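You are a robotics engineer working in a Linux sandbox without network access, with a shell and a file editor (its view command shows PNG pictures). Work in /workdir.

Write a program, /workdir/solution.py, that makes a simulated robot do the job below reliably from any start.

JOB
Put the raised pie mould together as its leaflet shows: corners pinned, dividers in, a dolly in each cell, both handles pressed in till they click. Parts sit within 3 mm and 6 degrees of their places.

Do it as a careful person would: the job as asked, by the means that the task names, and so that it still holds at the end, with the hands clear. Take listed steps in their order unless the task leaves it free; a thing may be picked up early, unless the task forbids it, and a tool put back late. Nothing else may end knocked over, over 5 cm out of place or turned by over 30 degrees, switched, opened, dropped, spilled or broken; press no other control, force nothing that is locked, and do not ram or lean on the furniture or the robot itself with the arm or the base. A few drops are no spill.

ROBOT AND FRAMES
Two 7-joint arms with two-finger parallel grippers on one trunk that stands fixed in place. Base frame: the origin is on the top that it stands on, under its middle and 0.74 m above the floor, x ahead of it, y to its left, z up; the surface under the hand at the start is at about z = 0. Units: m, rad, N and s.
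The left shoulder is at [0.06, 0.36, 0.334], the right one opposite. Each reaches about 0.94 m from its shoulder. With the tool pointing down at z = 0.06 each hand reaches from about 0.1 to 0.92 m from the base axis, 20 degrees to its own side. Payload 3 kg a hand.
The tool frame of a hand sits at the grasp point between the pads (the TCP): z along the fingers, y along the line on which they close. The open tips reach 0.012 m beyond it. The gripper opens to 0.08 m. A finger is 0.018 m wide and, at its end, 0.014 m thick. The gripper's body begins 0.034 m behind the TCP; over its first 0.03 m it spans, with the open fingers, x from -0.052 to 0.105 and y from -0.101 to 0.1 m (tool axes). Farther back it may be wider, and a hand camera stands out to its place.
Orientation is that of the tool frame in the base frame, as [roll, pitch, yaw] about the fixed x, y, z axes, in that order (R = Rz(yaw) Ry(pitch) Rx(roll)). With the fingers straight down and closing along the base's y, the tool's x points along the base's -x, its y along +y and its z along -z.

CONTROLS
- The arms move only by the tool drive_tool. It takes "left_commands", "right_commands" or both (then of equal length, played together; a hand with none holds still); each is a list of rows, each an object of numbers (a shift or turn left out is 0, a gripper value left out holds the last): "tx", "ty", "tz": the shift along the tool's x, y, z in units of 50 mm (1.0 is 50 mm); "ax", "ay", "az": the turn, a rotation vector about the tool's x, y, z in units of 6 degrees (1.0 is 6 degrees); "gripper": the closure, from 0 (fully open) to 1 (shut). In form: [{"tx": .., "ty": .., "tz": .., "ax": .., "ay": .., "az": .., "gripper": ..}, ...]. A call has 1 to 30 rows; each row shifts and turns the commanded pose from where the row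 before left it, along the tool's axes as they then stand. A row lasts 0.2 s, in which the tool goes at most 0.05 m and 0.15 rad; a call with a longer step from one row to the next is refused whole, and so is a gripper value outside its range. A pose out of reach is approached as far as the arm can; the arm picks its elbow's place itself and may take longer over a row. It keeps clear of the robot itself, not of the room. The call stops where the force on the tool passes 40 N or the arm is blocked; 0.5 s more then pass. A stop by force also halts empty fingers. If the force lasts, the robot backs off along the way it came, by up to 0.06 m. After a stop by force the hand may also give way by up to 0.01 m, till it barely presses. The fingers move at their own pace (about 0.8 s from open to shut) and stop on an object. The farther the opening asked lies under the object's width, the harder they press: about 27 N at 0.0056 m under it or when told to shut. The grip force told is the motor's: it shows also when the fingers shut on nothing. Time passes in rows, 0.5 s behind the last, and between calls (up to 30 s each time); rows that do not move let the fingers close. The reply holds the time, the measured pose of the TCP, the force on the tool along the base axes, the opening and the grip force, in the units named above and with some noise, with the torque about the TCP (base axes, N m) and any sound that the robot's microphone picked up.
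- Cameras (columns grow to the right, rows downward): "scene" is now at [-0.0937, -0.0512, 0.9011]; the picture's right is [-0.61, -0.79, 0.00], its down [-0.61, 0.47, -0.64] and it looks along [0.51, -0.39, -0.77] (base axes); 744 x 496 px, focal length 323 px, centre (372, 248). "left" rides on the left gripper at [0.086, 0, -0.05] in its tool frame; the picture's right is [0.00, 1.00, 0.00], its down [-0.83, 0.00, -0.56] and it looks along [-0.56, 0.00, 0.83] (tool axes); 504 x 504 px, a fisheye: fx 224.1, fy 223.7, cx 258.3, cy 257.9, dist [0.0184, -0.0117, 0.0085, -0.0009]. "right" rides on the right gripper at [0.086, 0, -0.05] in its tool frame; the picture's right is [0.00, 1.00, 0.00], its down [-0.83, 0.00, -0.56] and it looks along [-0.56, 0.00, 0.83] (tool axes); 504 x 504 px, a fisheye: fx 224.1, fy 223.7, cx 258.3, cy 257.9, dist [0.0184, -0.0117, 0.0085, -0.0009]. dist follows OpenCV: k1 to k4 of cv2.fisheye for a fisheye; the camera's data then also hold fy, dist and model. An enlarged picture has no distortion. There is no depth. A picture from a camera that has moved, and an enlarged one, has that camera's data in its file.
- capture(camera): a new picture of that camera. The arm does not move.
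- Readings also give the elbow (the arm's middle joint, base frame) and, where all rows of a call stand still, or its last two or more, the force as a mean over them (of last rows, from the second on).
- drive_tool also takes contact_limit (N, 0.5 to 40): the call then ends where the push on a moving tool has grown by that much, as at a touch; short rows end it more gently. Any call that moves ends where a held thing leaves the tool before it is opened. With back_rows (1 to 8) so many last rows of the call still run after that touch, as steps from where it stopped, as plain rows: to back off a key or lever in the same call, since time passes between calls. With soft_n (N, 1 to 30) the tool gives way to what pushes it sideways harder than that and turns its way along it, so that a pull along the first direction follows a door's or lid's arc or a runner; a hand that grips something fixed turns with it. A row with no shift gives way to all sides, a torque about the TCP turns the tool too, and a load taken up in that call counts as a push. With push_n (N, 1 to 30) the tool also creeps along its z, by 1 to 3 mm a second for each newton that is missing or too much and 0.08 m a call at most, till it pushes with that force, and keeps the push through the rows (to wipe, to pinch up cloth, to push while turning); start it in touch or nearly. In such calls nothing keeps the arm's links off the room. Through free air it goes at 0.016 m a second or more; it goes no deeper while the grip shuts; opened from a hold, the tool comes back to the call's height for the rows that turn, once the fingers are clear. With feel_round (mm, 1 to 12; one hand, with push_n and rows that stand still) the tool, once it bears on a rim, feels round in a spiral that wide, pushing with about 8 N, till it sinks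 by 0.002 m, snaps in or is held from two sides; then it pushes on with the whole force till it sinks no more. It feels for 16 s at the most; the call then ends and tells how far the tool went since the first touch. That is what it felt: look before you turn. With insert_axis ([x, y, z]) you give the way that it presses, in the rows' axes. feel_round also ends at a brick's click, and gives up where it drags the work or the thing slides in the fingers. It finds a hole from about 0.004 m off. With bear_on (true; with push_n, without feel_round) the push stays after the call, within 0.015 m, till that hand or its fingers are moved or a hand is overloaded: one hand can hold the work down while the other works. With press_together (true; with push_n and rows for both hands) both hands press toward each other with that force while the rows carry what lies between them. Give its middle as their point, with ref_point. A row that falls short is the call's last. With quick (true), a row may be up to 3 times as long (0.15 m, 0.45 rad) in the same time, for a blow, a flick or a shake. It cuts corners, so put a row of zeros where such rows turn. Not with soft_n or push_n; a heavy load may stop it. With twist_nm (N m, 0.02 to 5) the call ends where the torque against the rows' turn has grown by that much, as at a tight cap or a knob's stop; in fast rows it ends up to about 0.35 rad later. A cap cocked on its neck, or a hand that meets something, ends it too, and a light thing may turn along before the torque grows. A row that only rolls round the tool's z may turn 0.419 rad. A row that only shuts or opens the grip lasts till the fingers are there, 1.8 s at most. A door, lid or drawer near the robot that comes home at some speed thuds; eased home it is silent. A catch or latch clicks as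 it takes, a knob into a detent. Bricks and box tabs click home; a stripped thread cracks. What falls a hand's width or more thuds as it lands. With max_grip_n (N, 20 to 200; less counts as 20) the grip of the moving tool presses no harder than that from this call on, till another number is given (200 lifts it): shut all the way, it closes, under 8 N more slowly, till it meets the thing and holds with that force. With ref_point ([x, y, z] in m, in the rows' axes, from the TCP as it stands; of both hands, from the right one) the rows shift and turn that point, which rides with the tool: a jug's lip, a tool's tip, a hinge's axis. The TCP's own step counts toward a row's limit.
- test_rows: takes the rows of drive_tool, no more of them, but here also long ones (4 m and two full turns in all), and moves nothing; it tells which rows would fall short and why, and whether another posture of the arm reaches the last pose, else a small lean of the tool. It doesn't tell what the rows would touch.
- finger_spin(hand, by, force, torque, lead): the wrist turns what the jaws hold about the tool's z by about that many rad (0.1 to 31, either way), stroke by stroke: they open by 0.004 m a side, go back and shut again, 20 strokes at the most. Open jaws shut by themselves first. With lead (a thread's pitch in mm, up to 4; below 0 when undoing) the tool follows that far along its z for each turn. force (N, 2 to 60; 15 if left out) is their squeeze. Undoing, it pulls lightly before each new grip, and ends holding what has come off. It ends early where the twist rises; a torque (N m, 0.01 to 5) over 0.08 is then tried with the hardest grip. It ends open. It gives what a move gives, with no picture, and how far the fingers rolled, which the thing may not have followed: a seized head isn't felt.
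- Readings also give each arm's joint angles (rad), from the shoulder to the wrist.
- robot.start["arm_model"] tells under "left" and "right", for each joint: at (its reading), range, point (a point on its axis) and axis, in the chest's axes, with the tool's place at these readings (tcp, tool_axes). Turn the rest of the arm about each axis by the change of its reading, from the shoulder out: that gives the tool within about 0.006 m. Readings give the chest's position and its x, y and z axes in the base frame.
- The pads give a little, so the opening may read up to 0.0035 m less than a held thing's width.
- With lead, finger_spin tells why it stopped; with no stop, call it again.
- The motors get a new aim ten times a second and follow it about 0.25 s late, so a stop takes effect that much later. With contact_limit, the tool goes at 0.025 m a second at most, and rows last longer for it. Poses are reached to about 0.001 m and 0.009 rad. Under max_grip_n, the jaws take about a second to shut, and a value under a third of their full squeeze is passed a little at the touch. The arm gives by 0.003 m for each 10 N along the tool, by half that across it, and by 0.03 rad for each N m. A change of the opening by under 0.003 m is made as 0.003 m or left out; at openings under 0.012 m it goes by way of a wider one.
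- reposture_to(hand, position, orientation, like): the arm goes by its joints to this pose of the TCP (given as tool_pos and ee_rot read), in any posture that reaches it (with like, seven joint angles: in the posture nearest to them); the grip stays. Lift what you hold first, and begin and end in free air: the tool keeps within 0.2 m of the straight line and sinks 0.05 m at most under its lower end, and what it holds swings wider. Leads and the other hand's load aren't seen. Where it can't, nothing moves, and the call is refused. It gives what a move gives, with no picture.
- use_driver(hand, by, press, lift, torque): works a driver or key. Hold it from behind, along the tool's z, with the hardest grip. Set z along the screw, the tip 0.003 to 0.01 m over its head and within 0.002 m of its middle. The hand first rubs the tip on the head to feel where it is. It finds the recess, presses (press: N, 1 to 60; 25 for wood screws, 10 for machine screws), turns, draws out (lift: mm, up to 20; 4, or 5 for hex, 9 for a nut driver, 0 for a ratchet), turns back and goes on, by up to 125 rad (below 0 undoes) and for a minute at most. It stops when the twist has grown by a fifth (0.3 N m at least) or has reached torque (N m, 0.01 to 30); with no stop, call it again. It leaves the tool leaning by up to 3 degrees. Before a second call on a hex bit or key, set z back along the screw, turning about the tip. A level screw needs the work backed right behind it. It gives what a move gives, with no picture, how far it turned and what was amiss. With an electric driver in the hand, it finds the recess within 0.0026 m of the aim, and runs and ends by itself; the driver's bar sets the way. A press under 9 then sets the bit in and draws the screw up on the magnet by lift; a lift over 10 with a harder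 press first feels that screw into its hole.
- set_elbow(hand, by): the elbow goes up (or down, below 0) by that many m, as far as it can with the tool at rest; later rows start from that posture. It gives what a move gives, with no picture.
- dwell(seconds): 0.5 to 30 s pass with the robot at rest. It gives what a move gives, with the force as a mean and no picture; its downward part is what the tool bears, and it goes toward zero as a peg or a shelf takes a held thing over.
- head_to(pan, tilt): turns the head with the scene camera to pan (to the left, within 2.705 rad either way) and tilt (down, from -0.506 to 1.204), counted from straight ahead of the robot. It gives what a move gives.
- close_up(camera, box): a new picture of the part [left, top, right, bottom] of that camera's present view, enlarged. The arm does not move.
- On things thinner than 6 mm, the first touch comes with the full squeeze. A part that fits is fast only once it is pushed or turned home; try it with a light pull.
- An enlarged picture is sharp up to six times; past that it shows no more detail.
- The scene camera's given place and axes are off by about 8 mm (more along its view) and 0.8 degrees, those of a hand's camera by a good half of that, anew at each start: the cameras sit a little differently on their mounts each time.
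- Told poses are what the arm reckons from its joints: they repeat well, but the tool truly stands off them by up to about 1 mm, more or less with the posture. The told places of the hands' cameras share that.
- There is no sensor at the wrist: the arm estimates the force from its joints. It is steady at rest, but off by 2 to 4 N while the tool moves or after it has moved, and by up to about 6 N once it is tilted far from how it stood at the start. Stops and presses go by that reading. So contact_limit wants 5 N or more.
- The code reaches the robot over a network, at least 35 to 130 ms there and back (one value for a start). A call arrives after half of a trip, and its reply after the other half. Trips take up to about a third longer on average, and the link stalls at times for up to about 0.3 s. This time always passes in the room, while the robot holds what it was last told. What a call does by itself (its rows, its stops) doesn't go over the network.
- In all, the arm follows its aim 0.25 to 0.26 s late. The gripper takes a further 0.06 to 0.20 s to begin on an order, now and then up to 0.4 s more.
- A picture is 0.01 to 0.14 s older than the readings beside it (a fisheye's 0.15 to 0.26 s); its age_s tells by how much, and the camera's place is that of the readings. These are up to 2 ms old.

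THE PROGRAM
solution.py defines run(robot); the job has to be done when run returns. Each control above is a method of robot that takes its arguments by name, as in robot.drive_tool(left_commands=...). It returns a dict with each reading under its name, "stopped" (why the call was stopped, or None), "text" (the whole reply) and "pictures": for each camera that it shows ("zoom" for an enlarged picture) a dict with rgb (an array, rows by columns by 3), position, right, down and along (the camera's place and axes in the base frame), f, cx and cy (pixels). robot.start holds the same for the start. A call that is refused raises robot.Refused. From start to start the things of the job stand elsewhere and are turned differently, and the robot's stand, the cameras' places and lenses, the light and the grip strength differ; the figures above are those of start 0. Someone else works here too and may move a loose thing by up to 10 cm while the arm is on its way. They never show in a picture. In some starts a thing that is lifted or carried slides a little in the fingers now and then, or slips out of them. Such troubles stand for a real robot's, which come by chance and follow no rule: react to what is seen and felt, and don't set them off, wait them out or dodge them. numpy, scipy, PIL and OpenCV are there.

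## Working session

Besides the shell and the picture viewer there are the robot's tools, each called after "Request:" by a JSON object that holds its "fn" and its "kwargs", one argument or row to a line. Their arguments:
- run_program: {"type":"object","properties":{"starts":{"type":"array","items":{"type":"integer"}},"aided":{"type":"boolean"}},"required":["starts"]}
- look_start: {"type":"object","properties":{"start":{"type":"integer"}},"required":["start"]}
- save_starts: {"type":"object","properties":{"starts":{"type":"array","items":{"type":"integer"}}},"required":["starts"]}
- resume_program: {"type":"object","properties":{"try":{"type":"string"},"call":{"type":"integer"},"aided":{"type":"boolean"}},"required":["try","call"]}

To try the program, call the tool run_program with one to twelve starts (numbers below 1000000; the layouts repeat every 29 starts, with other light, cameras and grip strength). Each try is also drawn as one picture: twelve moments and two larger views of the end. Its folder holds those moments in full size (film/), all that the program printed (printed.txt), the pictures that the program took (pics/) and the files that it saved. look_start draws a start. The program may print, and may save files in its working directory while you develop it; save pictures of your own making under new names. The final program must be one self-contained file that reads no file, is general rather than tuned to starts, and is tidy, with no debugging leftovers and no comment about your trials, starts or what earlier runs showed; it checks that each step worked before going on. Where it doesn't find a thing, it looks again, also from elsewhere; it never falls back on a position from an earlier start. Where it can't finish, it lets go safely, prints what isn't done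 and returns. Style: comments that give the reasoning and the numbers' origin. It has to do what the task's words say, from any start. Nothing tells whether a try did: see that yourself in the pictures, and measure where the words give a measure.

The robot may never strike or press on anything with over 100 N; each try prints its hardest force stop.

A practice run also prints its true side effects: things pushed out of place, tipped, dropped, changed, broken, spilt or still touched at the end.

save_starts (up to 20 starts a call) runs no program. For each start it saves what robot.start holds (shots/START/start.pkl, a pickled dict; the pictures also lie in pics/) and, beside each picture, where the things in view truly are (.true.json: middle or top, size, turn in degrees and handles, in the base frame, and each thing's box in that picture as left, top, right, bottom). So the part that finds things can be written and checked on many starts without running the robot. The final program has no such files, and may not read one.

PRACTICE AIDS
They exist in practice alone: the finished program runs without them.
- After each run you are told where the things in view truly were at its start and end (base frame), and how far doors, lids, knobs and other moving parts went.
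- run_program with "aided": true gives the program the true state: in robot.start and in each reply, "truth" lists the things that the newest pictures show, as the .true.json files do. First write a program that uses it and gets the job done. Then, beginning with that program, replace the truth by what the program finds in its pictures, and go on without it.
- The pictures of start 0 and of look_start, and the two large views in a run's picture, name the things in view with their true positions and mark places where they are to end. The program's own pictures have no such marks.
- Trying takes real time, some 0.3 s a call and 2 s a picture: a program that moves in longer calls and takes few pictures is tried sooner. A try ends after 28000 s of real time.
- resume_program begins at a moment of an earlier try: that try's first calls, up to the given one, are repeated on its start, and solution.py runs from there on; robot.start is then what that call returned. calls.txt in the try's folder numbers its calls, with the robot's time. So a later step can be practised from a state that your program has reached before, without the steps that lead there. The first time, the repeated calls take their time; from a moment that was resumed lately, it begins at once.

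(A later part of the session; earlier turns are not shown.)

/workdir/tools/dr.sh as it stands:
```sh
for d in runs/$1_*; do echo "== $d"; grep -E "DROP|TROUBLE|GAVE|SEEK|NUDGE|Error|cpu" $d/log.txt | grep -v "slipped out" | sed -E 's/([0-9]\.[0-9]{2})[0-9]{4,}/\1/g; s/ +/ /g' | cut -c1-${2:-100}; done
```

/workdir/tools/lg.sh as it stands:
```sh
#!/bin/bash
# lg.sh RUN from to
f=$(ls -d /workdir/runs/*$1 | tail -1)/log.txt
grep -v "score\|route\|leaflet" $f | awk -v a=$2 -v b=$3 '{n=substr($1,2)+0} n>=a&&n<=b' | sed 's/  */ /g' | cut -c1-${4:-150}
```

```bash
cd /workdir; sh tools/dr.sh 039 90
```

```text
== runs/039_start128
[36] DROP pin transit [ 0.202 -0.763 0.147] 265.2
[43] SEEK pin [ 0.197 -0.763 0.047] [ 0.002 -0.007 1. ] 0.57 79.07
[67] DROP divider transit [ 0.136 -0.662 0.149] 503.6
[74] SEEK divider [ 0.251 -0.267 0.011] [-0.013 -1. 0.011] 0 0
[77] SEEK divider [0.306 0.076 0.015] [-0.343 0.846 0.409] 0 0
[80] SEEK divider [ 0.46 -0.013 0.047] [ 0.408 -0.389 -0.826] 0 0
[83] SEEK divider [ 0.406 -0.7 0.027] [-0.521 0.848 0.098] 0 0
[86] SEEK divider [0.334 0.061 0.039] [0.709 0.096 0.698] 0 0
[93] SEEK divider [ 0.327 -0.32 0.018] [ 0.788 0.366 -0.495] 0 0
[96] SEEK divider [0.288 0.051 0.04 ] [ 0.929 -0.291 -0.23 ] 0 0
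[99] SEEK divider [ 0.51 -0.618 0.028] [-0.776 -0.408 -0.481] 0 0
[102] SEEK divider [ 0.374 -0.324 0.02 ] [-0.847 -0.367 -0.386] 0 0
[105] SEEK divider [ 0.483 -0.011 0.044] [-0.263 0.132 0.956] 0 0
[105] TROUBLE the divider is not to be seen
[112] SEEK divider [ 0.251 -0.266 0.006] [-0.071 0.99 0.125] 0 0
[115] SEEK divider [0.436 0.05 0.054] [-0.36 -0.178 0.916] 0.23 27.28
[118] SEEK divider [ 0.313 -0.271 0.011] [-0.243 -0.97 -0.022] 0 0
[121] SEEK divider [ 0.511 -0.621 0.031] [-0.817 0.41 -0.405] 0 0
[124] SEEK divider [ 0.284 -0.328 0.04 ] [-0.681 -0.416 -0.602] 0 0
[131] SEEK divider [ 0.218 -0.228 0.047] [0.934 0.288 0.21 ] 0.18 48.29
[134] SEEK divider [ 0.516 -0.62 0.022] [0.893 0.43 0.131] 0 0
[137] SEEK divider [ 0.341 -0.322 0.022] [-0.683 -0.368 0.631] 0 0
[140] SEEK divider [ 0.379 -0.324 0.023] [-0.857 -0.364 -0.365] 0 0
[143] SEEK divider [ 0.328 -0.089 0.037] [-0.657 0.615 0.437] 0 0
[143] TROUBLE the divider is not to be seen
[150] SEEK divider [ 0.251 -0.268 0.007] [ 0.046 -0.994 0.097] 0 0
[153] SEEK divider [ 0.466 -0.729 0.025] [-0.873 -0.133 0.47 ] 0 0
[156] SEEK divider [0.336 0.057 0.038] [ 0.736 -0.165 -0.656] 0 0
[159] SEEK divider [0.291 0.053 0.046] [0.67 0.241 0.702] 0 0
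[162] SEEK divider [ 0.451 -0.772 0.012] [-0.569 -0.81 0.143] 0 0
[169] SEEK divider [ 0.231 -0.261 0.048] [-0.011 -0.173 0.985] 0.19 7.63
[172] SEEK divider [ 0.509 -0.618 0.028] [-0.762 0.407 -0.503] 0 0
[175] SEEK divider [ 0.354 -0.32 0.014] [ 0.794 -0.357 -0.493] 0 0
[178] SEEK divider [ 0.299 -0.099 0.03 ] [-0.846 -0.381 0.374] 0.25 45.82
[181] SEEK divider [ 0.393 -0.091 0.037] [-0.64 0.619 -0.456] 0 0
[181] TROUBLE the divider is not to be seen
[188] SEEK divider [ 0.253 -0.268 0.02 ] [-0.141 -0.979 0.145] 0.21 1.54
[191] SEEK divider [ 0.404 -0.156 -0.006] [ 0.044 -0.987 0.151] 0 0
[194] SEEK divider [ 0.46 -0.012 0.045] [-0.922 0.385 0.045] 0 0
[197] SEEK divider [0.296 0.022 0.062] [-0.528 -0.199 -0.825] 0 0
[200] SEEK divider [0.29 0.045 0.054] [-0.707 0.243 -0.664] 0 0
[207] SEEK divider [ 0.503 -0.627 0.041] [0.635 0.404 0.658] 0 0
[210] SEEK divider [ 0.304 -0.319 0.019] [ 0.802 -0.364 0.473] 0 0
[213] SEEK divider [ 0.355 -0.321 0.015] [ 0.815 -0.367 -0.448] 0 0
[216] SEEK divider [ 0.511 -0.648 0.029] [-0.812 -0.403 -0.423] 0 0
[219] SEEK divider [ 0.318 -0.089 0.033] [ 0.642 0.646 -0.412] 0 0
[219] TROUBLE the divider is not to be seen
[226] SEEK divider [ 0.462 -0.005 0.046] [-0.197 0.4 0.895] 0 0
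[229] SEEK divider [0.313 0.065 0.015] [ 0.503 0.842 -0.196] 0 0
[232] SEEK divider [ 0.345 -0.197 0.045] [ 0.998 -0.004 -0.068] 0.31 89.11
[235] SEEK divider [ 0.464 -0.027 0.041] [ 0.576 0.341 -0.743] 0 0
[238] SEEK divider [0.297 0.015 0.041] [-0.447 -0.877 -0.176] 0 0
[245] SEEK divider [ 0.382 -0.314 -0.003] [-0.726 0.36 0.586] 0 0
[248] SEEK divider [ 0.339 -0.324 0.028] [ 0.86 -0.375 0.346] 0 0
[251] SEEK divider [ 0.328 -0.279 0.018] [ 0.107 -0.994 -0.005] 0.25 2.20
[254] SEEK divider [ 0.483 -0.009 0.045] [-0.305 0.209 0.929] 0 0
[257] SEEK divider [0.335 0.062 0.034] [ 0.835 -0.006 0.55 ] 0 0
[257] TROUBLE the divider is not to be seen
[264] SEEK divider [0.34 0.053 0.046] [ 0.779 -0.234 -0.581] 0 0
[267] SEEK divider [0.336 0.07 0.041] [-0.175 0.131 0.976] 0 0
[270] SEEK divider [0.305 0.084 0.022] [ 0.336 -0.762 0.553] 0 0
[273] SEEK divider [0.461 0. 0.046] [-0.908 -0.419 0.004] 0 0
[276] SEEK divider [0.291 0.042 0.049] [-0.896 0.299 -0.33 ] 0 0
[283] SEEK divider [ 0.229 -0.261 0.048] [-0.001 -0.184 0.983] 0.25 8.85
[286] SEEK divider [ 0.349 -0.319 0.012] [-0.668 -0.363 0.65 ] 0 0
[289] SEEK divider [ 0.509 -0.613 0.028] [-0.893 0.396 -0.213] 0 0
[292] SEEK divider [0.337 0.053 0.052] [0.558 0.235 0.796] 0 0
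[295] SEEK divider [ 0.481 -0.009 0.034] [-0.923 0.216 -0.318] 0 0
[295] TROUBLE the divider is not to be seen
[302] SEEK divider [ 0.211 -0.236 0.031] [ 0.966 -0.259 -0.002] 0.29 77.65
[305] SEEK divider [0.332 0.072 0.031] [-0.79 0.107 -0.603] 0 0
[308] SEEK divider [0.337 0.045 0.048] [ 0.811 -0.204 -0.549] 0 0
[311] SEEK divider [ 0.374 -0.675 0.032] [-0.045 0.848 0.529] 0 0
[314] SEEK divider [ 0.463 -0.757 0.031] [-0.919 -0.254 0.301] 0.33 81.75
[321] SEEK divider [ 0.214 -0.235 0.04 ] [-0.935 -0.221 0.276] 0.22 1.86
[324] SEEK divider [ 0.331 -0.319 0.016] [-0.837 -0.364 -0.408] 0 0
[327] SEEK divider [ 0.317 -0.09 0.032] [ 0.632 -0.675 -0.38 ] 0 0
[330] SEEK divider [ 0.51 -0.624 0.028] [ 0.665 0.402 -0.629] 0 0
[333] SEEK divider [0.435 0.003 0.043] [-0.875 0.167 -0.454] 0.30 23.58
[333] TROUBLE the divider is not to be seen
[340] SEEK divider [ 0.254 -0.268 0.02 ] [-0.102 -0.995 0.024] 0.25 11.03
[343] SEEK divider [ 0.24 -0.143 0.005] [-0.118 -0.993 0.003] 0 0
[346] SEEK divider [0.461 0.003 0.046] [-0.906 -0.391 -0.164] 0 0
[349] SEEK divider [0.338 0.06 0.049] [-0.954 -0.265 -0.14 ] 0 0
[352] SEEK divider [0.29 0.042 0.045] [ 0.597 -0.212 -0.774] 0 0
[359] SEEK divider [ 0.508 -0.611 0.031] [ 0.835 -0.41 -0.368] 0 0
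[362] SEEK divider [ 0.381 -0.319 0.015] [-0.748 0.441 -0.497] 0 0
[365] SEEK divider [ 0.345 -0.324 0.027] [ 0.8 -0.372 -0.47 ] 0 0
[368] SEEK divider [ 0.504 -0.648 0.038] [ 0.698 -0.408 -0.589] 0 0
[371] SEEK divider [ 0.45 -0.015 0.014] [-0.468 -0.88 -0.081] 0 0
[371] GAVE UP the divider is not to be seen
[372] cpu 1010.94
== runs/039_start129
[36] DROP pin transit [ 0.358 -0.631 0.142] 262.6
[43] SEEK pin [ 0.399 -0.575 0.045] [ 0.002 -0.029 1. ] 0 0
[46] SEEK pin [ 0.234 -0.48 0.05 ] [-0.027 0.009 1. ] 0 0
[49] SEEK pin [ 0.494 -0.566 0.009] [0.48 0.86 0.173] 0 0
[52] SEEK pin [ 0.338 -0.652 0.035] [-0.997 0.011 0.079] 0.45 108.96
[90] DROP divider transit [ 0.383 -0.395 0.146] 644.3
[97] SEEK divider [ 0.486 -0.614 0.027] [-0.009 0.72 0.694] 0 0
[100] SEEK divider [ 0.493 -0.532 0.028] [ 0.821 0.485 -0.301] 0 0
[103] SEEK divider [ 0.318 -0.611 0.039] [ 0.671 -0.735 0.098] 0 0
[106] SEEK divider [ 0.318 -0.659 0.017] [ 0.518 -0.846 -0.124] 0 0
[109] SEEK divider [ 0.338 -0.648 0.025] [-0.327 0.938 0.12 ] 0 0
[116] SEEK divider [ 0.494 -0.621 0.007] [ 0.375 -0.907 0.192] 0 0
[119] SEEK divider [ 0.501 -0.524 0.026] [-0.88 -0.412 -0.236] 0 0
[122] SEEK divider [ 0.369 -0.27 0.003] [-0.666 -0.745 0.034] 0 0
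[125] SEEK divider [ 0.41 -0.181 0.04 ] [ 0.976 0.217 -0.01 ] 0.27 85.71
[128] SEEK divider [ 0.346 -0.623 0.024] [ 0.858 -0.391 0.335] 0.13 27.85
[128] TROUBLE the divider is not to be seen
[135] SEEK divider [ 0.228 -0.13 0.017] [ 0.12 -0.993 0.011] 0 0
[138] SEEK divider [ 0.487 -0.612 0.021] [0.003 0.816 0.578] 0 0
[141] SEEK divider [ 0.487 -0.534 0.04 ] [ 0.69 0.411 -0.595] 0 0
[144] SEEK divider [ 0.512 -0.657 0.002] [-0.609 -0.46 0.646] 0 0
[147] SEEK divider [ 0.308 -0.623 0.029] [-0.035 -0.808 -0.587] 0 0
[154] SEEK divider [ 0.489 -0.614 0.021] [-0.001 0.824 0.566] 0 0
[157] SEEK divider [ 0.493 -0.538 0.041] [-0.906 0.42 -0.056] 0 0
[160] SEEK divider [ 0.508 -0.548 0.038] [-0.712 0.413 -0.568] 0 0
[163] SEEK divider [ 0.498 -0.577 0.027] [0.12 0.426 0.897] 0 0
[166] SEEK divider [ 0.501 -0.496 0.038] [-0.872 -0.475 0.115] 0 0
[166] TROUBLE the divider is not to be seen
[173] SEEK divider [ 0.487 -0.615 0.021] [-0.029 0.844 0.535] 0 0
[176] SEEK divider [ 0.507 -0.526 0.039] [-0.856 -0.42 0.3 ] 0 0
[179] SEEK divider [ 0.512 -0.658 0.004] [-0.606 -0.543 0.581] 0 0
[182] SEEK divider [ 0.489 -0.498 0.058] [-0.546 -0.403 -0.734] 0 0
[185] SEEK divider [ 0.494 -0.541 0.037] [-0.669 -0.402 -0.625] 0 0
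[192] SEEK divider [ 0.489 -0.614 0.021] [-0.002 0.823 0.568] 0 0
[195] SEEK divider [ 0.509 -0.535 0.037] [-0.671 -0.404 -0.621] 0 0
[198] SEEK divider [ 0.506 -0.515 0.039] [0.886 0.418 0.202] 0 0
[201] SEEK divider [ 0.409 -0.176 0.044] [0.978 0.204 0.05 ] 0.15 91.59
[204] SEEK divider [ 0.307 -0.285 0.004] [ 0.642 -0.505 0.578] 0 0
[204] TROUBLE the divider is not to be seen
[211] SEEK divider [ 0.487 -0.614 0.021] [-0.019 0.861 0.508] 0 0
[214] SEEK divider [ 0.49 -0.536 0.045] [ 0.903 0.402 -0.15 ] 0 0
[217] SEEK divider [ 0.504 -0.665 0.004] [0.468 0.667 0.58 ] 0 0
[220] SEEK divider [ 0.499 -0.516 0.042] [-0.766 -0.405 -0.5 ] 0 0
[223] SEEK divider [ 0.509 -0.546 0.035] [-0.788 0.407 -0.462] 0 0
[230] SEEK divider [ 0.488 -0.615 0.022] [-0.007 0.827 0.562] 0 0
[233] SEEK divider [ 0.522 -0.535 0.011] [-0.824 -0.41 0.392] 0 0
[236] SEEK divider [ 0.408 -0.169 0.03 ] [0.979 0.202 0.034] 0.15 60.11
[239] SEEK divider [ 0.515 -0.502 0.016] [-0.055 -0.291 0.955] 0 0
[242] SEEK divider [ 0.516 -0.651 0.004] [-0.554 -0.373 0.744] 0 0
[242] TROUBLE the divider is not to be seen
[249] SEEK divider [ 0.488 -0.615 0.023] [-0.033 0.841 0.54 ] 0 0
[252] SEEK divider [ 0.505 -0.52 0.034] [ 0.813 0.35 -0.465] 0 0
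[255] SEEK divider [ 0.502 -0.673 -0.008] [ 0.574 0.668 -0.474] 0 0
[258] SEEK divider [ 0.505 -0.575 0.009] [ 0.788 0.389 -0.477] 0 0
[261] SEEK divider [ 0.346 -0.639 0.03 ] [-0.528 -0.846 -0.08 ] 0 0
[268] SEEK divider [ 0.487 -0.614 0.021] [ 0.041 -0.849 0.526] 0 0
[271] SEEK divider [ 0.511 -0.54 0.031] [0.872 0.4 0.28 ] 0 0
[274] SEEK divider [ 0.329 -0.178 0.051] [ 0.978 -0.209 0.005] 0.21 149.91
[277] SEEK divider [ 0.404 -0.183 0.014] [-0.973 -0.21 -0.094] 0 0
[280] SEEK divider [ 0.505 -0.516 0.039] [ 0.905 0.416 -0.087] 0 0
[280] TROUBLE the divider is not to be seen
[287] SEEK divider [ 0.488 -0.614 0.023] [ 0.027 -0.838 0.544] 0 0
[290] SEEK divider [ 0.506 -0.523 0.034] [ 0.926 0.344 -0.155] 0 0
[293] SEEK divider [ 0.511 -0.662 0.01 ] [-0.495 -0.626 0.603] 0 0
[296] SEEK divider [ 0.503 -0.574 0.024] [ 0.859 0.416 -0.298] 0 0
[299] SEEK divider [ 0.501 -0.506 0.039] [ 0.044 -0.417 0.908] 0 0
[306] SEEK divider [ 0.353 -0.532 0.055] [0.023 0.093 0.995] 0 0
[309] SEEK divider [ 0.488 -0.613 0.022] [-0.01 0.839 0.544] 0 0
[312] SEEK divider [ 0.502 -0.523 0.037] [ 0.88 0.312 -0.357] 0 0
[315] SEEK divider [ 0.503 -0.565 0.019] [-0.376 -0.42 -0.826] 0 0
[318] SEEK divider [ 0.503 -0.662 0.009] [0.258 0.671 0.695] 0 0
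[318] TROUBLE the divider is not to be seen
[325] SEEK divider [ 0.489 -0.614 0.02 ] [-0.003 0.837 0.547] 0 0
[328] SEEK divider [ 0.493 -0.547 0.045] [ 0.786 0.419 -0.455] 0 0
[331] SEEK divider [ 0.493 -0.522 0.053] [0.911 0.413 0.016] 0 0
[334] SEEK divider [ 0.501 -0.508 0.041] [-0.187 -0.289 -0.939] 0 0
[337] SEEK divider [ 0.32 -0.663 0.04 ] [ 0.014 -0.973 0.231] 0.29 9.54
[344] SEEK divider [ 0.489 -0.614 0.021] [0.001 0.834 0.552] 0 0
[347] SEEK divider [ 0.508 -0.543 0.038] [-0.714 -0.401 -0.574] 0 0
[350] SEEK divider [ 0.508 -0.535 0.039] [ 0.408 0.406 -0.818] 0 0
[353] SEEK divider [ 0.509 -0.514 0.033] [-0.784 -0.402 0.473] 0 0
[356] SEEK divider [ 0.407 -0.212 0.015] [-0.98 -0.184 0.072] 0 0
[356] TROUBLE the divider is not to be seen
[363] SEEK divider [ 0.489 -0.613 0.023] [0.006 0.832 0.554] 0 0
[366] SEEK divider [ 0.523 -0.565 0.013] [0.962 0.274 0.008] 0 0
[369] SEEK divider [ 0.5 -0.662 -0.014] [-0.84 -0.501 0.21 ] 0 0
[372] SEEK divider [ 0.499 -0.513 0.044] [-0.688 -0.346 -0.638] 0 0
[375] SEEK divider [ 0.318 -0.613 0.038] [-0.654 0.749 0.101] 0 0
[382] SEEK divider [ 0.489 -0.613 0.02 ] [-0.001 -0.838 0.546] 0 0
[385] SEEK divider [ 0.514 -0.533 0.029] [0.775 0.409 0.481] 0 0
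[388] SEEK divider [ 0.509 -0.512 0.037] [-0.755 -0.409 -0.512] 0 0
[391] SEEK divider [ 0.367 -0.28 0.005] [ 0.78 -0.565 0.268] 0 0
[394] SEEK divider [ 0.32 -0.282 0.001] [-0.777 0.536 0.331] 0 0
[394] GAVE UP the divider is not to be seen
[395] cpu 1115.71
== runs/039_start130
[40] DROP pin transit [ 0.456 -0.275 0.143] 277.0
[46] SEEK pin [ 0.41 -0.192 0.048] [-0.129 0.073 0.989] 0 0
[49] SEEK pin [ 0.45 -0.272 0.005] [-0.993 -0.097 0.069] 0.56 158.13
[85] DROP divider transit [0.314 0.077 0.153] 560.4
[91] SEEK divider [0.273 0.141 0.05 ] [ 0.009 -0.155 0.988] 0.18 17.52
[94] SEEK divider [ 0.297 -0.097 0.009] [ 0.266 -0.964 0.006] 0.56 241.18
[94] NUDGE [ 0.357 -0.073 0.007] [-0.016 -0.009] [-0.035 -0.361 -0.932]
[101] SEEK divider [ 0.288 -0.097 0.008] [ 0.265 -0.964 0.003] 0.79 386.57
[101] NUDGE [ 0.223 -0.093 0.01 ] [ 0.02 -0.013] [ 0.172 -0.502 -0.848]
[108] SEEK divider [ 0.295 -0.095 0.009] [ 0.26 -0.966 -0.005] 0.67 268.54
[113] TROUBLE the arm was stopped on its way
[119] SEEK divider [0.337 0.215 0.014] [-0.461 -0.851 -0.253] 0 0
[122] SEEK divider [0.292 0.207 0.023] [-0.408 -0.864 -0.294] 0 0
[125] SEEK divider [ 0.457 0.047 -0.001] [ 0.007 -0.93 -0.366] 0 0
[128] SEEK divider [0.437 0.174 0.006] [-0.067 -0.952 0.298] 0 0
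[131] SEEK divider [0.491 0.127 0.022] [0.959 0.282 0.034] 0 0
[137] SEEK divider [ 0.348 -0.167 0.056] [-0.006 -0.147 0.989] 0 0
[140] SEEK divider [ 0.482 -0.456 0.035] [-0.028 -0.995 -0.099] 0.33 90.74
[143] SEEK divider [ 0.451 -0.339 0.027] [0.562 0.761 0.324] 0 0
[144] SEEK divider [ 0.498 -0.55 0.028] [-0.43 0.643 0.634] 0 0
[145] SEEK divider [ 0.471 -0.58 0.025] [-0.61 -0.787 0.088] 0 0
[145] TROUBLE the divider is not to be seen
[151] SEEK divider [0.295 0.151 0.02 ] [-0.003 -0.994 0.109] 0.34 62.57
[154] SEEK divider [0.33 0.327 0.047] [ 0.923 0.008 -0.384] 0 0
[157] SEEK divider [ 0.349 -0.016 0.032] [-0.884 0.394 -0.251] 0 0
[160] SEEK divider [0.311 0.197 0.04 ] [-0.967 0.045 0.251] 0.15 84.44
[163] SEEK divider [ 0.538 -0.239 0.048] [ 0.332 0.406 -0.851] 0 0
[169] SEEK divider [ 0.347 -0.164 0.054] [-0.012 -0.131 0.991] 0 0
[172] SEEK divider [ 0.546 -0.233 0.03 ] [-0.789 0.411 0.456] 0 0
[173] SEEK divider [ 0.478 -0.576 0.013] [-0.618 0.704 0.35 ] 0 0
[176] SEEK divider [0.385 0.008 0.001] [ 0.62 -0.591 -0.516] 0 0
[179] SEEK divider [ 0.329 -0.039 0.037] [-0.306 0.721 0.622] 0 0
[179] TROUBLE the divider is not to be seen
[185] SEEK divider [0.285 0.165 0.037] [ 0.174 -0.787 -0.592] 0.20 33.93
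[188] SEEK divider [ 0.387 -0.015 0.038] [-0.921 -0.39 -0.014] 0 0
[191] SEEK divider [0.358 0.226 0.013] [-0.613 0.698 0.369] 0 0
[194] SEEK divider [0.32 0.198 0.024] [ 0.913 0.372 -0.165] 0 0
[197] SEEK divider [ 0.543 -0.239 0.036] [ 0.746 -0.411 0.524] 0 0
[203] SEEK divider [ 0.539 -0.251 0.045] [0.7 0.409 0.586] 0 0
[206] SEEK divider [ 0.413 -0.004 0.012] [-0.568 0.729 -0.382] 0 0
[209] SEEK divider [ 0.558 -0.258 0.006] [-0.895 -0.427 -0.127] 0 0
[212] SEEK divider [ 0.548 -0.214 0.03 ] [ 0.845 -0.447 -0.294] 0 0
[213] SEEK divider [ 0.488 -0.576 0.017] [-0.54 -0.84 -0.051] 0 0
[213] TROUBLE the divider is not to be seen
[219] SEEK divider [0.274 0.14 0.05 ] [ 0.031 -0.155 0.987] 0.18 7.65
[222] SEEK divider [ 0.545 -0.239 0.043] [ 0.666 0.397 -0.632] 0 0
< truncated 46 characters >68 0.412 -0.491] 0 0
[228] SEEK divider [ 0.548 -0.29 0.023] [-0.751 -0.523 0.403] 0 0
[231] SEEK divider [0.341 0.216 0.018] [-0.418 -0.83 -0.37 ] 0 0
[237] SEEK divider [0.273 0.142 0.051] [ 0.015 -0.162 0.987] 0.19 3.84
[240] SEEK divider [ 0.349 -0.168 0.056] [-0.016 -0.138 0.99 ] 0 0
[243] SEEK divider [ 0.562 -0.263 0.014] [0.881 0.424 0.209] 0 0
[246] SEEK divider [ 0.546 -0.244 0.039] [ 0.803 0.407 -0.434] 0 0
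[249] SEEK divider [ 0.543 -0.217 0.042] [-0.772 -0.424 -0.473] 0 0
[249] TROUBLE the divider is not to be seen
[255] SEEK divider [0.273 0.14 0.05 ] [ 0.029 -0.159 0.987] 0.20 12.72
[258] SEEK divider [ 0.547 -0.263 0.038] [0.9 0.406 0.16 ] 0 0
[261] SEEK divider [ 0.542 -0.245 0.046] [ 0.903 -0.404 -0.146] 0 0
[264] SEEK divider [ 0.549 -0.222 0.029] [-0.879 0.406 -0.252] 0 0
[267] SEEK divider [ 0.55 -0.281 0.022] [-0.765 0.317 -0.56 ] 0 0
[273] SEEK divider [ 0.544 -0.257 0.045] [ 0.855 0.408 -0.321] 0 0
[276] SEEK divider [ 0.546 -0.212 0.043] [ 0.84 -0.433 0.328] 0 0
[279] SEEK divider [ 0.331 -0.026 0.023] [-0.685 0.673 -0.278] 0 0
[282] SEEK divider [ 0.56 -0.284 0.018] [-0.899 -0.408 0.161] 0 0
[285] SEEK divider [0.472 0.326 0.031] [-0.992 -0.022 -0.123] 0 0
[285] TROUBLE the divider is not to be seen
[291] SEEK divider [0.295 0.152 0.016] [-0.133 0.991 0.013] 0 0
[294] SEEK divider [ 0.551 -0.249 0.032] [-0.737 0.447 -0.506] 0 0
[297] SEEK divider [ 0.556 -0.283 0.026] [-0.855 -0.427 -0.296] 0 0
[300] SEEK divider [ 0.549 -0.315 0.021] [-0.753 0.325 -0.572] 0 0
[303] SEEK divider [ 0.528 -0.202 0.024] [0.664 0.448 0.598] 0 0
[309] SEEK divider [ 0.552 -0.255 0.036] [ 0.787 -0.42 0.451] 0 0
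[312] SEEK divider [ 0.554 -0.282 0.032] [-0.846 -0.433 -0.312] 0 0
[315] SEEK divider [ 0.543 -0.232 0.045] [-0.882 0.423 -0.208] 0 0
[318] SEEK divider [ 0.535 -0.309 0.039] [-0.784 0.391 -0.483] 0 0
[321] SEEK divider [ 0.552 -0.219 0.033] [ 0.878 -0.442 -0.183] 0 0
[321] TROUBLE the divider is not to be seen
[327] SEEK divider [ 0.546 -0.242 0.039] [ 0.729 0.402 -0.554] 0 0
[330] SEEK divider [ 0.558 -0.263 0.023] [ 0.868 0.43 -0.247] 0 0
[333] SEEK divider [ 0.552 -0.227 0.023] [ 0.9 0.413 -0.139] 0 0
[336] SEEK divider [ 0.549 -0.301 0.021] [-0.067 -0.496 -0.866] 0 0
[339] SEEK divider [ 0.536 -0.204 0.044] [-0.963 0.249 -0.105] 0 0
[345] SEEK divider [ 0.544 -0.236 0.044] [-0.514 -0.398 -0.76 ] 0 0
[348] SEEK divider [ 0.547 -0.245 0.038] [-0.745 -0.396 -0.536] 0 0
[351] SEEK divider [ 0.553 -0.284 0.033] [ 0.853 0.446 -0.272] 0 0
[354] SEEK divider [ 0.543 -0.213 0.03 ] [ 0.503 0.33 -0.799] 0 0
[357] SEEK divider [ 0.355 -0.026 0.023] [-0.594 -0.741 -0.313] 0 0
[357] TROUBLE the divider is not to be seen
[363] SEEK divider [ 0.544 -0.259 0.045] [ 0.727 0.428 -0.537] 0 0
[366] SEEK divider [ 0.549 -0.276 0.033] [-0.846 0.401 -0.353] 0 0
[369] SEEK divider [ 0.543 -0.225 0.044] [ 0.574 -0.43 0.697] 0 0
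[372] SEEK divider [ 0.543 -0.293 0.037] [0.792 0.551 0.262] 0 0
[375] SEEK divider [0.36 0.204 0.036] [ 0.486 -0.696 -0.528] 0 0
[381] SEEK divider [ 0.548 -0.248 0.039] [-0.783 0.414 -0.465] 0 0
[384] SEEK divider [ 0.542 -0.265 0.048] [-0.39 0.402 -0.829] 0 0
[387] SEEK divider [ 0.554 -0.286 0.032] [ 0.843 0.453 -0.291] 0 0
[390] SEEK divider [ 0.552 -0.219 0.032] [-0.87 0.432 -0.237] 0 0
[393] SEEK divider [ 0.37 -0.025 0.03 ] [-0.433 -0.687 -0.584] 0 0
[393] GAVE UP the divider is not to be seen
[394] cpu 1041.04
== runs/039_start132
[34] DROP pin lift [ 0.396 -0.738 0.128] 216.3
[41] SEEK pin [ 0.4 -0.739 0.047] [ 0.046 -0.06 0.997] 0.57 120.34
[69] DROP divider lift [ 0.204 -0.277 0.067] 468.8
[73] TROUBLE the arm does not take the posture that was planned
[80] SEEK divider [ 0.215 -0.239 0.042] [-0.975 -0.218 -0.042] 0.24 34.11
[83] SEEK divider [ 0.207 -0.235 0.05 ] [-1. -0.011 -0.012] 0.41 219.29
[107] TROUBLE the divider does not sit in its place
[114] SEEK divider [ 0.486 -0.504 0.031] [ 0.762 0.412 -0.499] 0 0
[117] SEEK divider [ 0.501 -0.537 0.015] [-0.967 -0.192 -0.166] 0 0
[120] SEEK divider [ 0.386 -0.51 0.073] [-0.519 -0.828 -0.211] 0.32 22.36
[123] SEEK divider [ 0.38 -0.511 0.083] [ 0.029 0.933 -0.357] 0.27 31.29
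[126] SEEK divider [ 0.383 -0.508 0.072] [-0.569 -0.802 -0.181] 0.28 6.78
[133] SEEK divider [ 0.365 -0.506 0.086] [-0.173 -0.914 0.368] 0.28 20.19
[136] SEEK divider [ 0.492 -0.531 0.032] [ 0.802 -0.42 -0.425] 0 0
[139] SEEK divider [ 0.495 -0.558 0.028] [ 0.514 -0.404 -0.757] 0 0
[142] SEEK divider [ 0.481 -0.502 0.035] [ 0.942 -0.243 -0.23 ] 0 0
[145] SEEK divider [ 0.408 -0.289 0.01 ] [-0.948 -0.237 0.213] 0 0
[145] TROUBLE the divider is not to be seen
[152] SEEK divider [ 0.195 -0.239 0.049] [-0.956 0.293 0.02 ] 0.22 61.29
[155] SEEK divider [ 0.487 -0.524 0.034] [-0.58 0.409 0.705] 0 0
[158] SEEK divider [ 0.48 -0.499 0.04 ] [ 0.911 -0.407 -0.062] 0 0
[161] SEEK divider [ 0.376 -0.54 0.099] [ 0.135 0.849 -0.511] 0 0
[164] SEEK divider [ 0.384 -0.508 0.073] [ 0.073 0.941 -0.329] 0.28 36.07
[171] SEEK divider [ 0.371 -0.479 0.051] [-0.071 0.051 0.996] 0 0
[174] SEEK divider [ 0.354 -0.46 0.052] [ 0.857 -0.139 -0.497] 0.33 61.93
[177] SEEK divider [ 0.494 -0.531 0.03 ] [-0.584 0.427 0.691] 0 0
[180] SEEK divider [ 0.494 -0.552 0.028] [ 0.894 -0.436 0.098] 0 0
[183] SEEK divider [ 0.476 -0.501 0.042] [ 0.233 -0.299 -0.925] 0 0
[183] TROUBLE the divider is not to be seen
[190] SEEK divider [ 0.367 -0.486 0.056] [-0.008 -0.185 0.983] 0 0
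[193] SEEK divider [ 0.367 -0.416 0.097] [-0.447 0.63 -0.635] 0.22 62.27
[196] SEEK divider [ 0.494 -0.535 0.03 ] [ 0.846 0.131 -0.517] 0 0
[199] SEEK divider [ 0.496 -0.568 0.026] [ 0.943 0.294 -0.155] 0 0
[202] SEEK divider [ 0.478 -0.488 0.043] [-0.902 0.252 0.351] 0 0
[209] SEEK divider [ 0.38 -0.52 0.096] [ 0.742 0.659 -0.121] 0.30 61.75
[212] SEEK divider [ 0.378 -0.478 0.092] [-0.983 0.094 -0.155] 0.28 40.36
[215] SEEK divider [ 0.494 -0.526 0.029] [-0.752 0.424 -0.505] 0 0
[218] SEEK divider [ 0.475 -0.494 0.039] [ 0.023 0.28 -0.96 ] 0 0
[221] SEEK divider [ 0.497 -0.565 0.027] [-0.861 -0.42 -0.287] 0 0
[221] TROUBLE the divider is not to be seen
[228] SEEK divider [ 0.475 -0.481 0.051] [0.861 0.425 0.28 ] 0 0
[231] SEEK divider [ 0.488 -0.533 0.033] [-0.547 -0.405 -0.732] 0 0
[234] SEEK divider [ 0.355 -0.523 0.1 ] [-0.383 0.92 -0.086] 0 0
[237] SEEK divider [ 0.48 -0.491 0.04 ] [ 0.298 -0.414 0.86 ] 0 0
[240] SEEK divider [ 0.358 -0.518 0.069] [-0.007 0.993 -0.121] 0.33 101.01
[247] SEEK divider [ 0.487 -0.521 0.031] [ 0.795 -0.408 -0.449] 0 0
[250] SEEK divider [ 0.483 -0.502 0.039] [ 0.629 0.41 -0.661] 0 0
[253] SEEK divider [ 0.495 -0.549 0.031] [-0.573 0.41 0.709] 0 0
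[256] SEEK divider [ 0.408 -0.284 0.009] [ 0.718 -0.244 0.652] 0 0
[259] SEEK divider [ 0.412 -0.254 0.02 ] [0.979 0.172 0.11 ] 0.20 102.44
[259] TROUBLE the divider is not to be seen
[266] SEEK divider [ 0.374 -0.504 0.077] [-0.111 0.773 -0.625] 0.30 26.99
[269] SEEK divider [ 0.49 -0.534 0.031] [0.895 0.413 0.17 ] 0 0
[272] SEEK divider [ 0.476 -0.48 0.047] [-0.822 0.408 0.397] 0 0
[275] SEEK divider [ 0.492 -0.561 0.027] [-0.897 -0.268 -0.352] 0 0
[278] SEEK divider [0.333 0.065 0.04 ] [-0.779 0.182 -0.6 ] 0 0
[285] SEEK divider [ 0.494 -0.534 0.03 ] [-0.561 0.423 0.712] 0 0
[288] SEEK divider [ 0.361 -0.14 0.057] [-0.477 0.798 0.369] 0 0
[291] SEEK divider [0.3 0.059 0.019] [ 0.338 0.933 -0.127] 0 0
[294] SEEK divider [ 0.355 -0.133 0.05 ] [ 0.424 0.82 -0.383] 0 0
[297] SEEK divider [ 0.478 -0.485 0.032] [-0.78 -0.236 0.579] 0 0
[297] TROUBLE the divider is not to be seen
[304] SEEK divider [ 0.367 -0.482 0.053] [ 0.002 -0.137 0.991] 0 0
[307] SEEK divider [ 0.206 -0.266 0.038] [0.973 0.232 0.006] 0.21 25.83
[310] SEEK divider [ 0.487 -0.527 0.033] [ 0.497 -0.411 0.764] 0 0
[313] SEEK divider [ 0.484 -0.498 0.023] [-0.863 0.2 0.464] 0 0
[316] SEEK divider [ 0.354 -0.52 0.063] [ 0.046 0.999 -0.022] 0.37 77.62
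[316] NUDGE [ 0.301 -0.491 0.064] [ 0.009 -0.008] [ 0.201 0.522 -0.829]
[324] SEEK divider [ 0.484 -0.508 0.036] [-0.913 -0.407 0.038] 0 0
[327] SEEK divider [ 0.358 -0.52 0.077] [0.008 0.993 0.114] 0.33 76.32
[330] SEEK divider [ 0.355 -0.523 0.102] [-0.422 0.884 -0.202] 0 0
[333] SEEK divider [ 0.492 -0.558 0.025] [ 0.821 0.283 -0.496] 0 0
[336] SEEK divider [ 0.478 -0.489 0.045] [-0.246 0.413 0.877] 0 0
[343] SEEK divider [ 0.496 -0.533 0.026] [-0.898 -0.431 0.086] 0 0
[346] SEEK divider [ 0.489 -0.554 0.036] [ 0.916 -0.401 -0.021] 0 0
[349] SEEK divider [ 0.495 -0.578 0.02 ] [ 0.766 0.257 -0.589] 0 0
[352] SEEK divider [ 0.488 -0.507 0.031] [0.77 0.399 0.498] 0 0
[355] SEEK divider [ 0.303 -0.343 0.029] [ 0.768 0.376 -0.518] 0 0
[355] TROUBLE the divider is not to be seen
[362] SEEK divider [ 0.492 -0.534 0.027] [-0.488 -0.417 -0.767] 0 0
[365] SEEK divider [ 0.484 -0.493 0.03 ] [-0.919 0.283 -0.275] 0 0
[368] SEEK divider [ 0.354 -0.519 0.065] [ 0.253 0.965 -0.064] 0.28 40.32
[371] SEEK divider [ 0.489 -0.559 0.033] [ 0.814 0.294 -0.501] 0 0
[374] SEEK divider [ 0.363 -0.539 0.095] [ 0.112 0.856 -0.505] 0 0
[381] SEEK divider [ 0.371 -0.479 0.086] [0.983 0.088 0.163] 0.28 60.54
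[384] SEEK divider [ 0.493 -0.532 0.023] [ 0.891 0.386 -0.239] 0 0
[387] SEEK divider [ 0.482 -0.495 0.037] [-0.903 0.409 -0.128] 0 0
[390] SEEK divider [ 0.31 -0.141 0.052] [ 0.349 -0.779 -0.521] 0 0
[393] SEEK divider [ 0.503 -0.579 0.01 ] [-0.969 0.217 -0.12 ] 0 0
[393] TROUBLE the divider is not to be seen
[400] SEEK divider [ 0.191 -0.255 0.039] [ 0.954 -0.3 -0.017] 0.27 44.24
[403] SEEK divider [ 0.479 -0.496 0.043] [ 0.895 -0.406 -0.186] 0 0
[406] SEEK divider [ 0.486 -0.531 0.039] [ 0.906 0.408 -0.109] 0 0
[409] SEEK divider [ 0.358 -0.518 0.073] [-0.124 0.989 0.079] 0.34 75.02
[412] SEEK divider [ 0.49 -0.569 0.037] [0.201 0.315 0.928] 0 0
[419] SEEK divider [ 0.384 -0.479 0.089] [-0.921 0.091 -0.378] 0.29 79.23
[422] SEEK divider [ 0.49 -0.53 0.031] [0.86 0.406 0.309] 0 0
[425] SEEK divider [ 0.49 -0.504 0.031] [0.758 0.407 0.509] 0 0
[428] SEEK divider [ 0.495 -0.558 0.029] [-0.824 -0.406 -0.396] 0 0
[431] SEEK divider [ 0.333 -0.177 0.043] [-0.976 0.027 -0.215] 0.25 26.42
[431] GAVE UP the divider is not to be seen
[432] cpu 1227.40
== runs/039_start134
[36] DROP pin lift [ 0.434 -0.656 0.078] 242.5
[43] SEEK pin [ 0.437 -0.654 0.046] [ 0.055 -0.038 0.998] 0.50 91.23
[65] DROP divider transit [ 0.504 -0.297 0.127] 448.1
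[72] SEEK divider [ 0.461 -0.389 0.002] [0.009 1. 0.006] 0.58 258.58
[102] DROP dolly transit [ 0.411 -0.451 0.145] 707.7
[109] SEEK dolly [ 0.414 -0.396 0.023] [-0.003 -1. 0.005] 0.52 224.15
[142] DROP handle lift [ 0.394 -0.629 0.084] 1006.5
[149] SEEK handle [ 0.394 -0.629 0.042] [0.002 0.033 0.999] 0.57 134.49
[167] cpu 324.15
== runs/039_start135
[41] DROP pin transit [ 0.433 -0.508 0.146] 298.1
[48] SEEK pin [ 0.494 -0.505 0.008] [0.289 0.952 0.098] 0.47 121.82
[51] NUDGE [ 0.5 -0.537 0.016] [-0.012 0.083] [-0.002 -0. -1. ]
[59] SEEK pin [ 0.492 -0.505 0.009] [-0.984 -0.165 0.068] 0.49 128.96
[62] NUDGE [ 0.491 -0.528 0.015] [-0.009 0.075] [-0.097 -0.016 -0.995]
[70] SEEK pin [ 0.492 -0.505 0.006] [ 0.98 -0.187 0.071] 0.63 180.05
[76] NUDGE [ 0.474 -0.447 0.017] [ 0.005 -0.013] [ 0.002 0.001 -1. ]
[84] SEEK pin [ 0.492 -0.507 0.008] [ 0.98 -0.187 0.06 ] 0.54 140.58
[93] NUDGE [ 0.491 -0.548 0.015] [-0.006 0.07 ] [-0.121 -0.014 -0.993]
[101] SEEK pin [ 0.493 -0.508 0.007] [ 0.98 -0.187 0.068] 0.52 163.55
[101] NUDGE [ 0.477 -0.488 0.017] [0.01 0.037] [-0.163 -0.025 -0.986]
[109] SEEK pin [ 0.492 -0.51 0.005] [-0.364 0.93 0.044] 0.54 159.18
[112] NUDGE [ 0.476 -0.454 0.017] [ 0.017 -0.02 ] [-0.169 -0.012 -0.986]
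[120] SEEK pin [ 0.429 -0.435 0.048] [0.071 0.02 0.997] 0 0
[123] SEEK pin [ 0.404 -0.535 0.038] [-0.332 -0.77 0.546] 0.22 3.62
[126] SEEK pin [ 0.499 -0.519 0.007] [0.945 0.325 0.037] 0.50 181.74
[129] NUDGE [ 0.493 -0.584 0.003] [0.001 0.024] [ 0.033 0.003 -0.999]
[137] SEEK pin [ 0.498 -0.505 0.008] [-0.991 -0.119 0.055] 0.51 147.12
[143] NUDGE [ 0.49 -0.566 0.009] [0.005 0.023] [ 0.034 -0.003 -0.999]
[151] SEEK pin [ 0.498 -0.505 0.008] [ 0.99 -0.127 0.061] 0.58 185.99
[157] TROUBLE the pin lies where the hand has no grip on it
[164] SEEK pin [ 0.497 -0.505 0.005] [ 0.978 -0.203 0.051] 0.59 175.39
[167] TROUBLE the pin lies where the hand has no grip on it
[174] SEEK pin [ 0.499 -0.504 0.005] [-0.996 -0.056 0.063] 0.45 96.19
[180] TROUBLE the pin lies where the hand has no grip on it
[187] SEEK pin [ 0.498 -0.505 0.006] [-0.997 -0.056 0.058] 0.42 113.50
[196] TROUBLE the pin lies where the hand has no grip on it
[203] SEEK pin [ 0.497 -0.504 0.005] [0.91 0.413 0.045] 0.55 163.87
[206] TROUBLE the pin lies where the hand has no grip on it
[213] SEEK pin [ 0.498 -0.505 0.007] [0.922 0.383 0.054] 0.66 212.06
[216] TROUBLE the pin lies where the hand has no grip on it
[223] SEEK pin [ 0.498 -0.505 0.009] [0.903 0.425 0.055] 0.58 187.30
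[226] TROUBLE the pin lies where the hand has no grip on it
[233] SEEK pin [ 0.498 -0.505 0.008] [0.904 0.425 0.049] 0.45 130.58
[236] TROUBLE the pin lies where the hand has no grip on it
[243] SEEK pin [ 0.498 -0.505 0.008] [ 0.989 -0.135 0.055] 0.60 199.11
[246] GAVE UP the pin lies where the hand has no grip on it
[247] cpu 602.03
== runs/039_start136
[12] TROUBLE the short wall does not sit in its place
[18] SEEK short wall [ 0.215 -0.221 0.048] [-0.189 -0.007 0.982] 0.40 148.83
[50] DROP pin transit [ 0.439 -0.472 0.142] 366.5
[56] SEEK pin [ 0.355 -0.349 0.034] [0.817 0.568 0.097] 0.29 0.22
[59] SEEK pin [ 0.34 -0.148 0.002] [-0.896 0.411 0.167] 0.39 29.68
[59] TROUBLE the hand has no way to get at the pin
[65] SEEK pin [ 0.328 -0.348 0.045] [ 0.014 -0.002 1. ] 0 0
[68] SEEK pin [ 0.342 -0.146 0.012] [ 0.759 -0.651 0.001] 0.35 40.54
[71] SEEK pin [ 0.467 -0.443 0.003] [0.901 0.427 0.07 ] 0.50 147.58
[114] DROP divider lift [ 0.285 -0.059 0.119] 785.8
[120] SEEK divider [ 0.284 -0.059 0.049] [-0.004 -0.016 1. ] 0.58 153.59
[133] TROUBLE the dolly is not where it was
[138] DROP dolly lift [ 0.382 -0.438 0.088] 945.3
[144] SEEK dolly [ 0.302 -0.445 0.022] [-0.025 -1. 0.014] 0.52 192.21
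[170] DROP handle transit [ 0.4 -0.459 0.151] 1203.0
[176] SEEK handle [ 0.401 -0.458 0.014] [-0.003 0.016 1. ] 0.56 115.07
[178] TROUBLE the fingers met something at the handle
[193] TROUBLE the arm was stopped on its way
[203] cpu 536.02
== runs/039_start139
[36] DROP pin lift [ 0.388 -0.442 0.075] 227.8
[42] SEEK pin [ 0.386 -0.443 0.048] [-0.002 0.069 0.998] 0.61 125.06
[64] DROP divider lift [0.201 0.141 0.066] 434.4
[70] SEEK divider [0.2 0.141 0.048] [-0.001 -0.007 1. ] 0.68 193.70
[83] TROUBLE the dolly is not where it was
[88] DROP dolly lift [ 0.152 -0.212 0.091] 577.7
[94] SEEK dolly [0.317 0.351 0.045] [ 0.248 0.886 -0.391] 0 0
[97] SEEK dolly [0.332 0.07 0.043] [-0.317 -0.934 0.165] 0.10 3.78
[100] SEEK dolly [0.283 0.339 0.052] [-0.99 0.013 -0.139] 0 0
[103] SEEK dolly [ 0.152 -0.212 0.046] [-0.003 0.006 1. ] 0.71 328.71
[133] DROP handle transit [ 0.316 -0.502 0.085] 948.2
[139] SEEK handle [ 0.345 -0.498 0.04 ] [-0.018 1. -0.015] 0.59 207.27
[169] cpu 319.12
```

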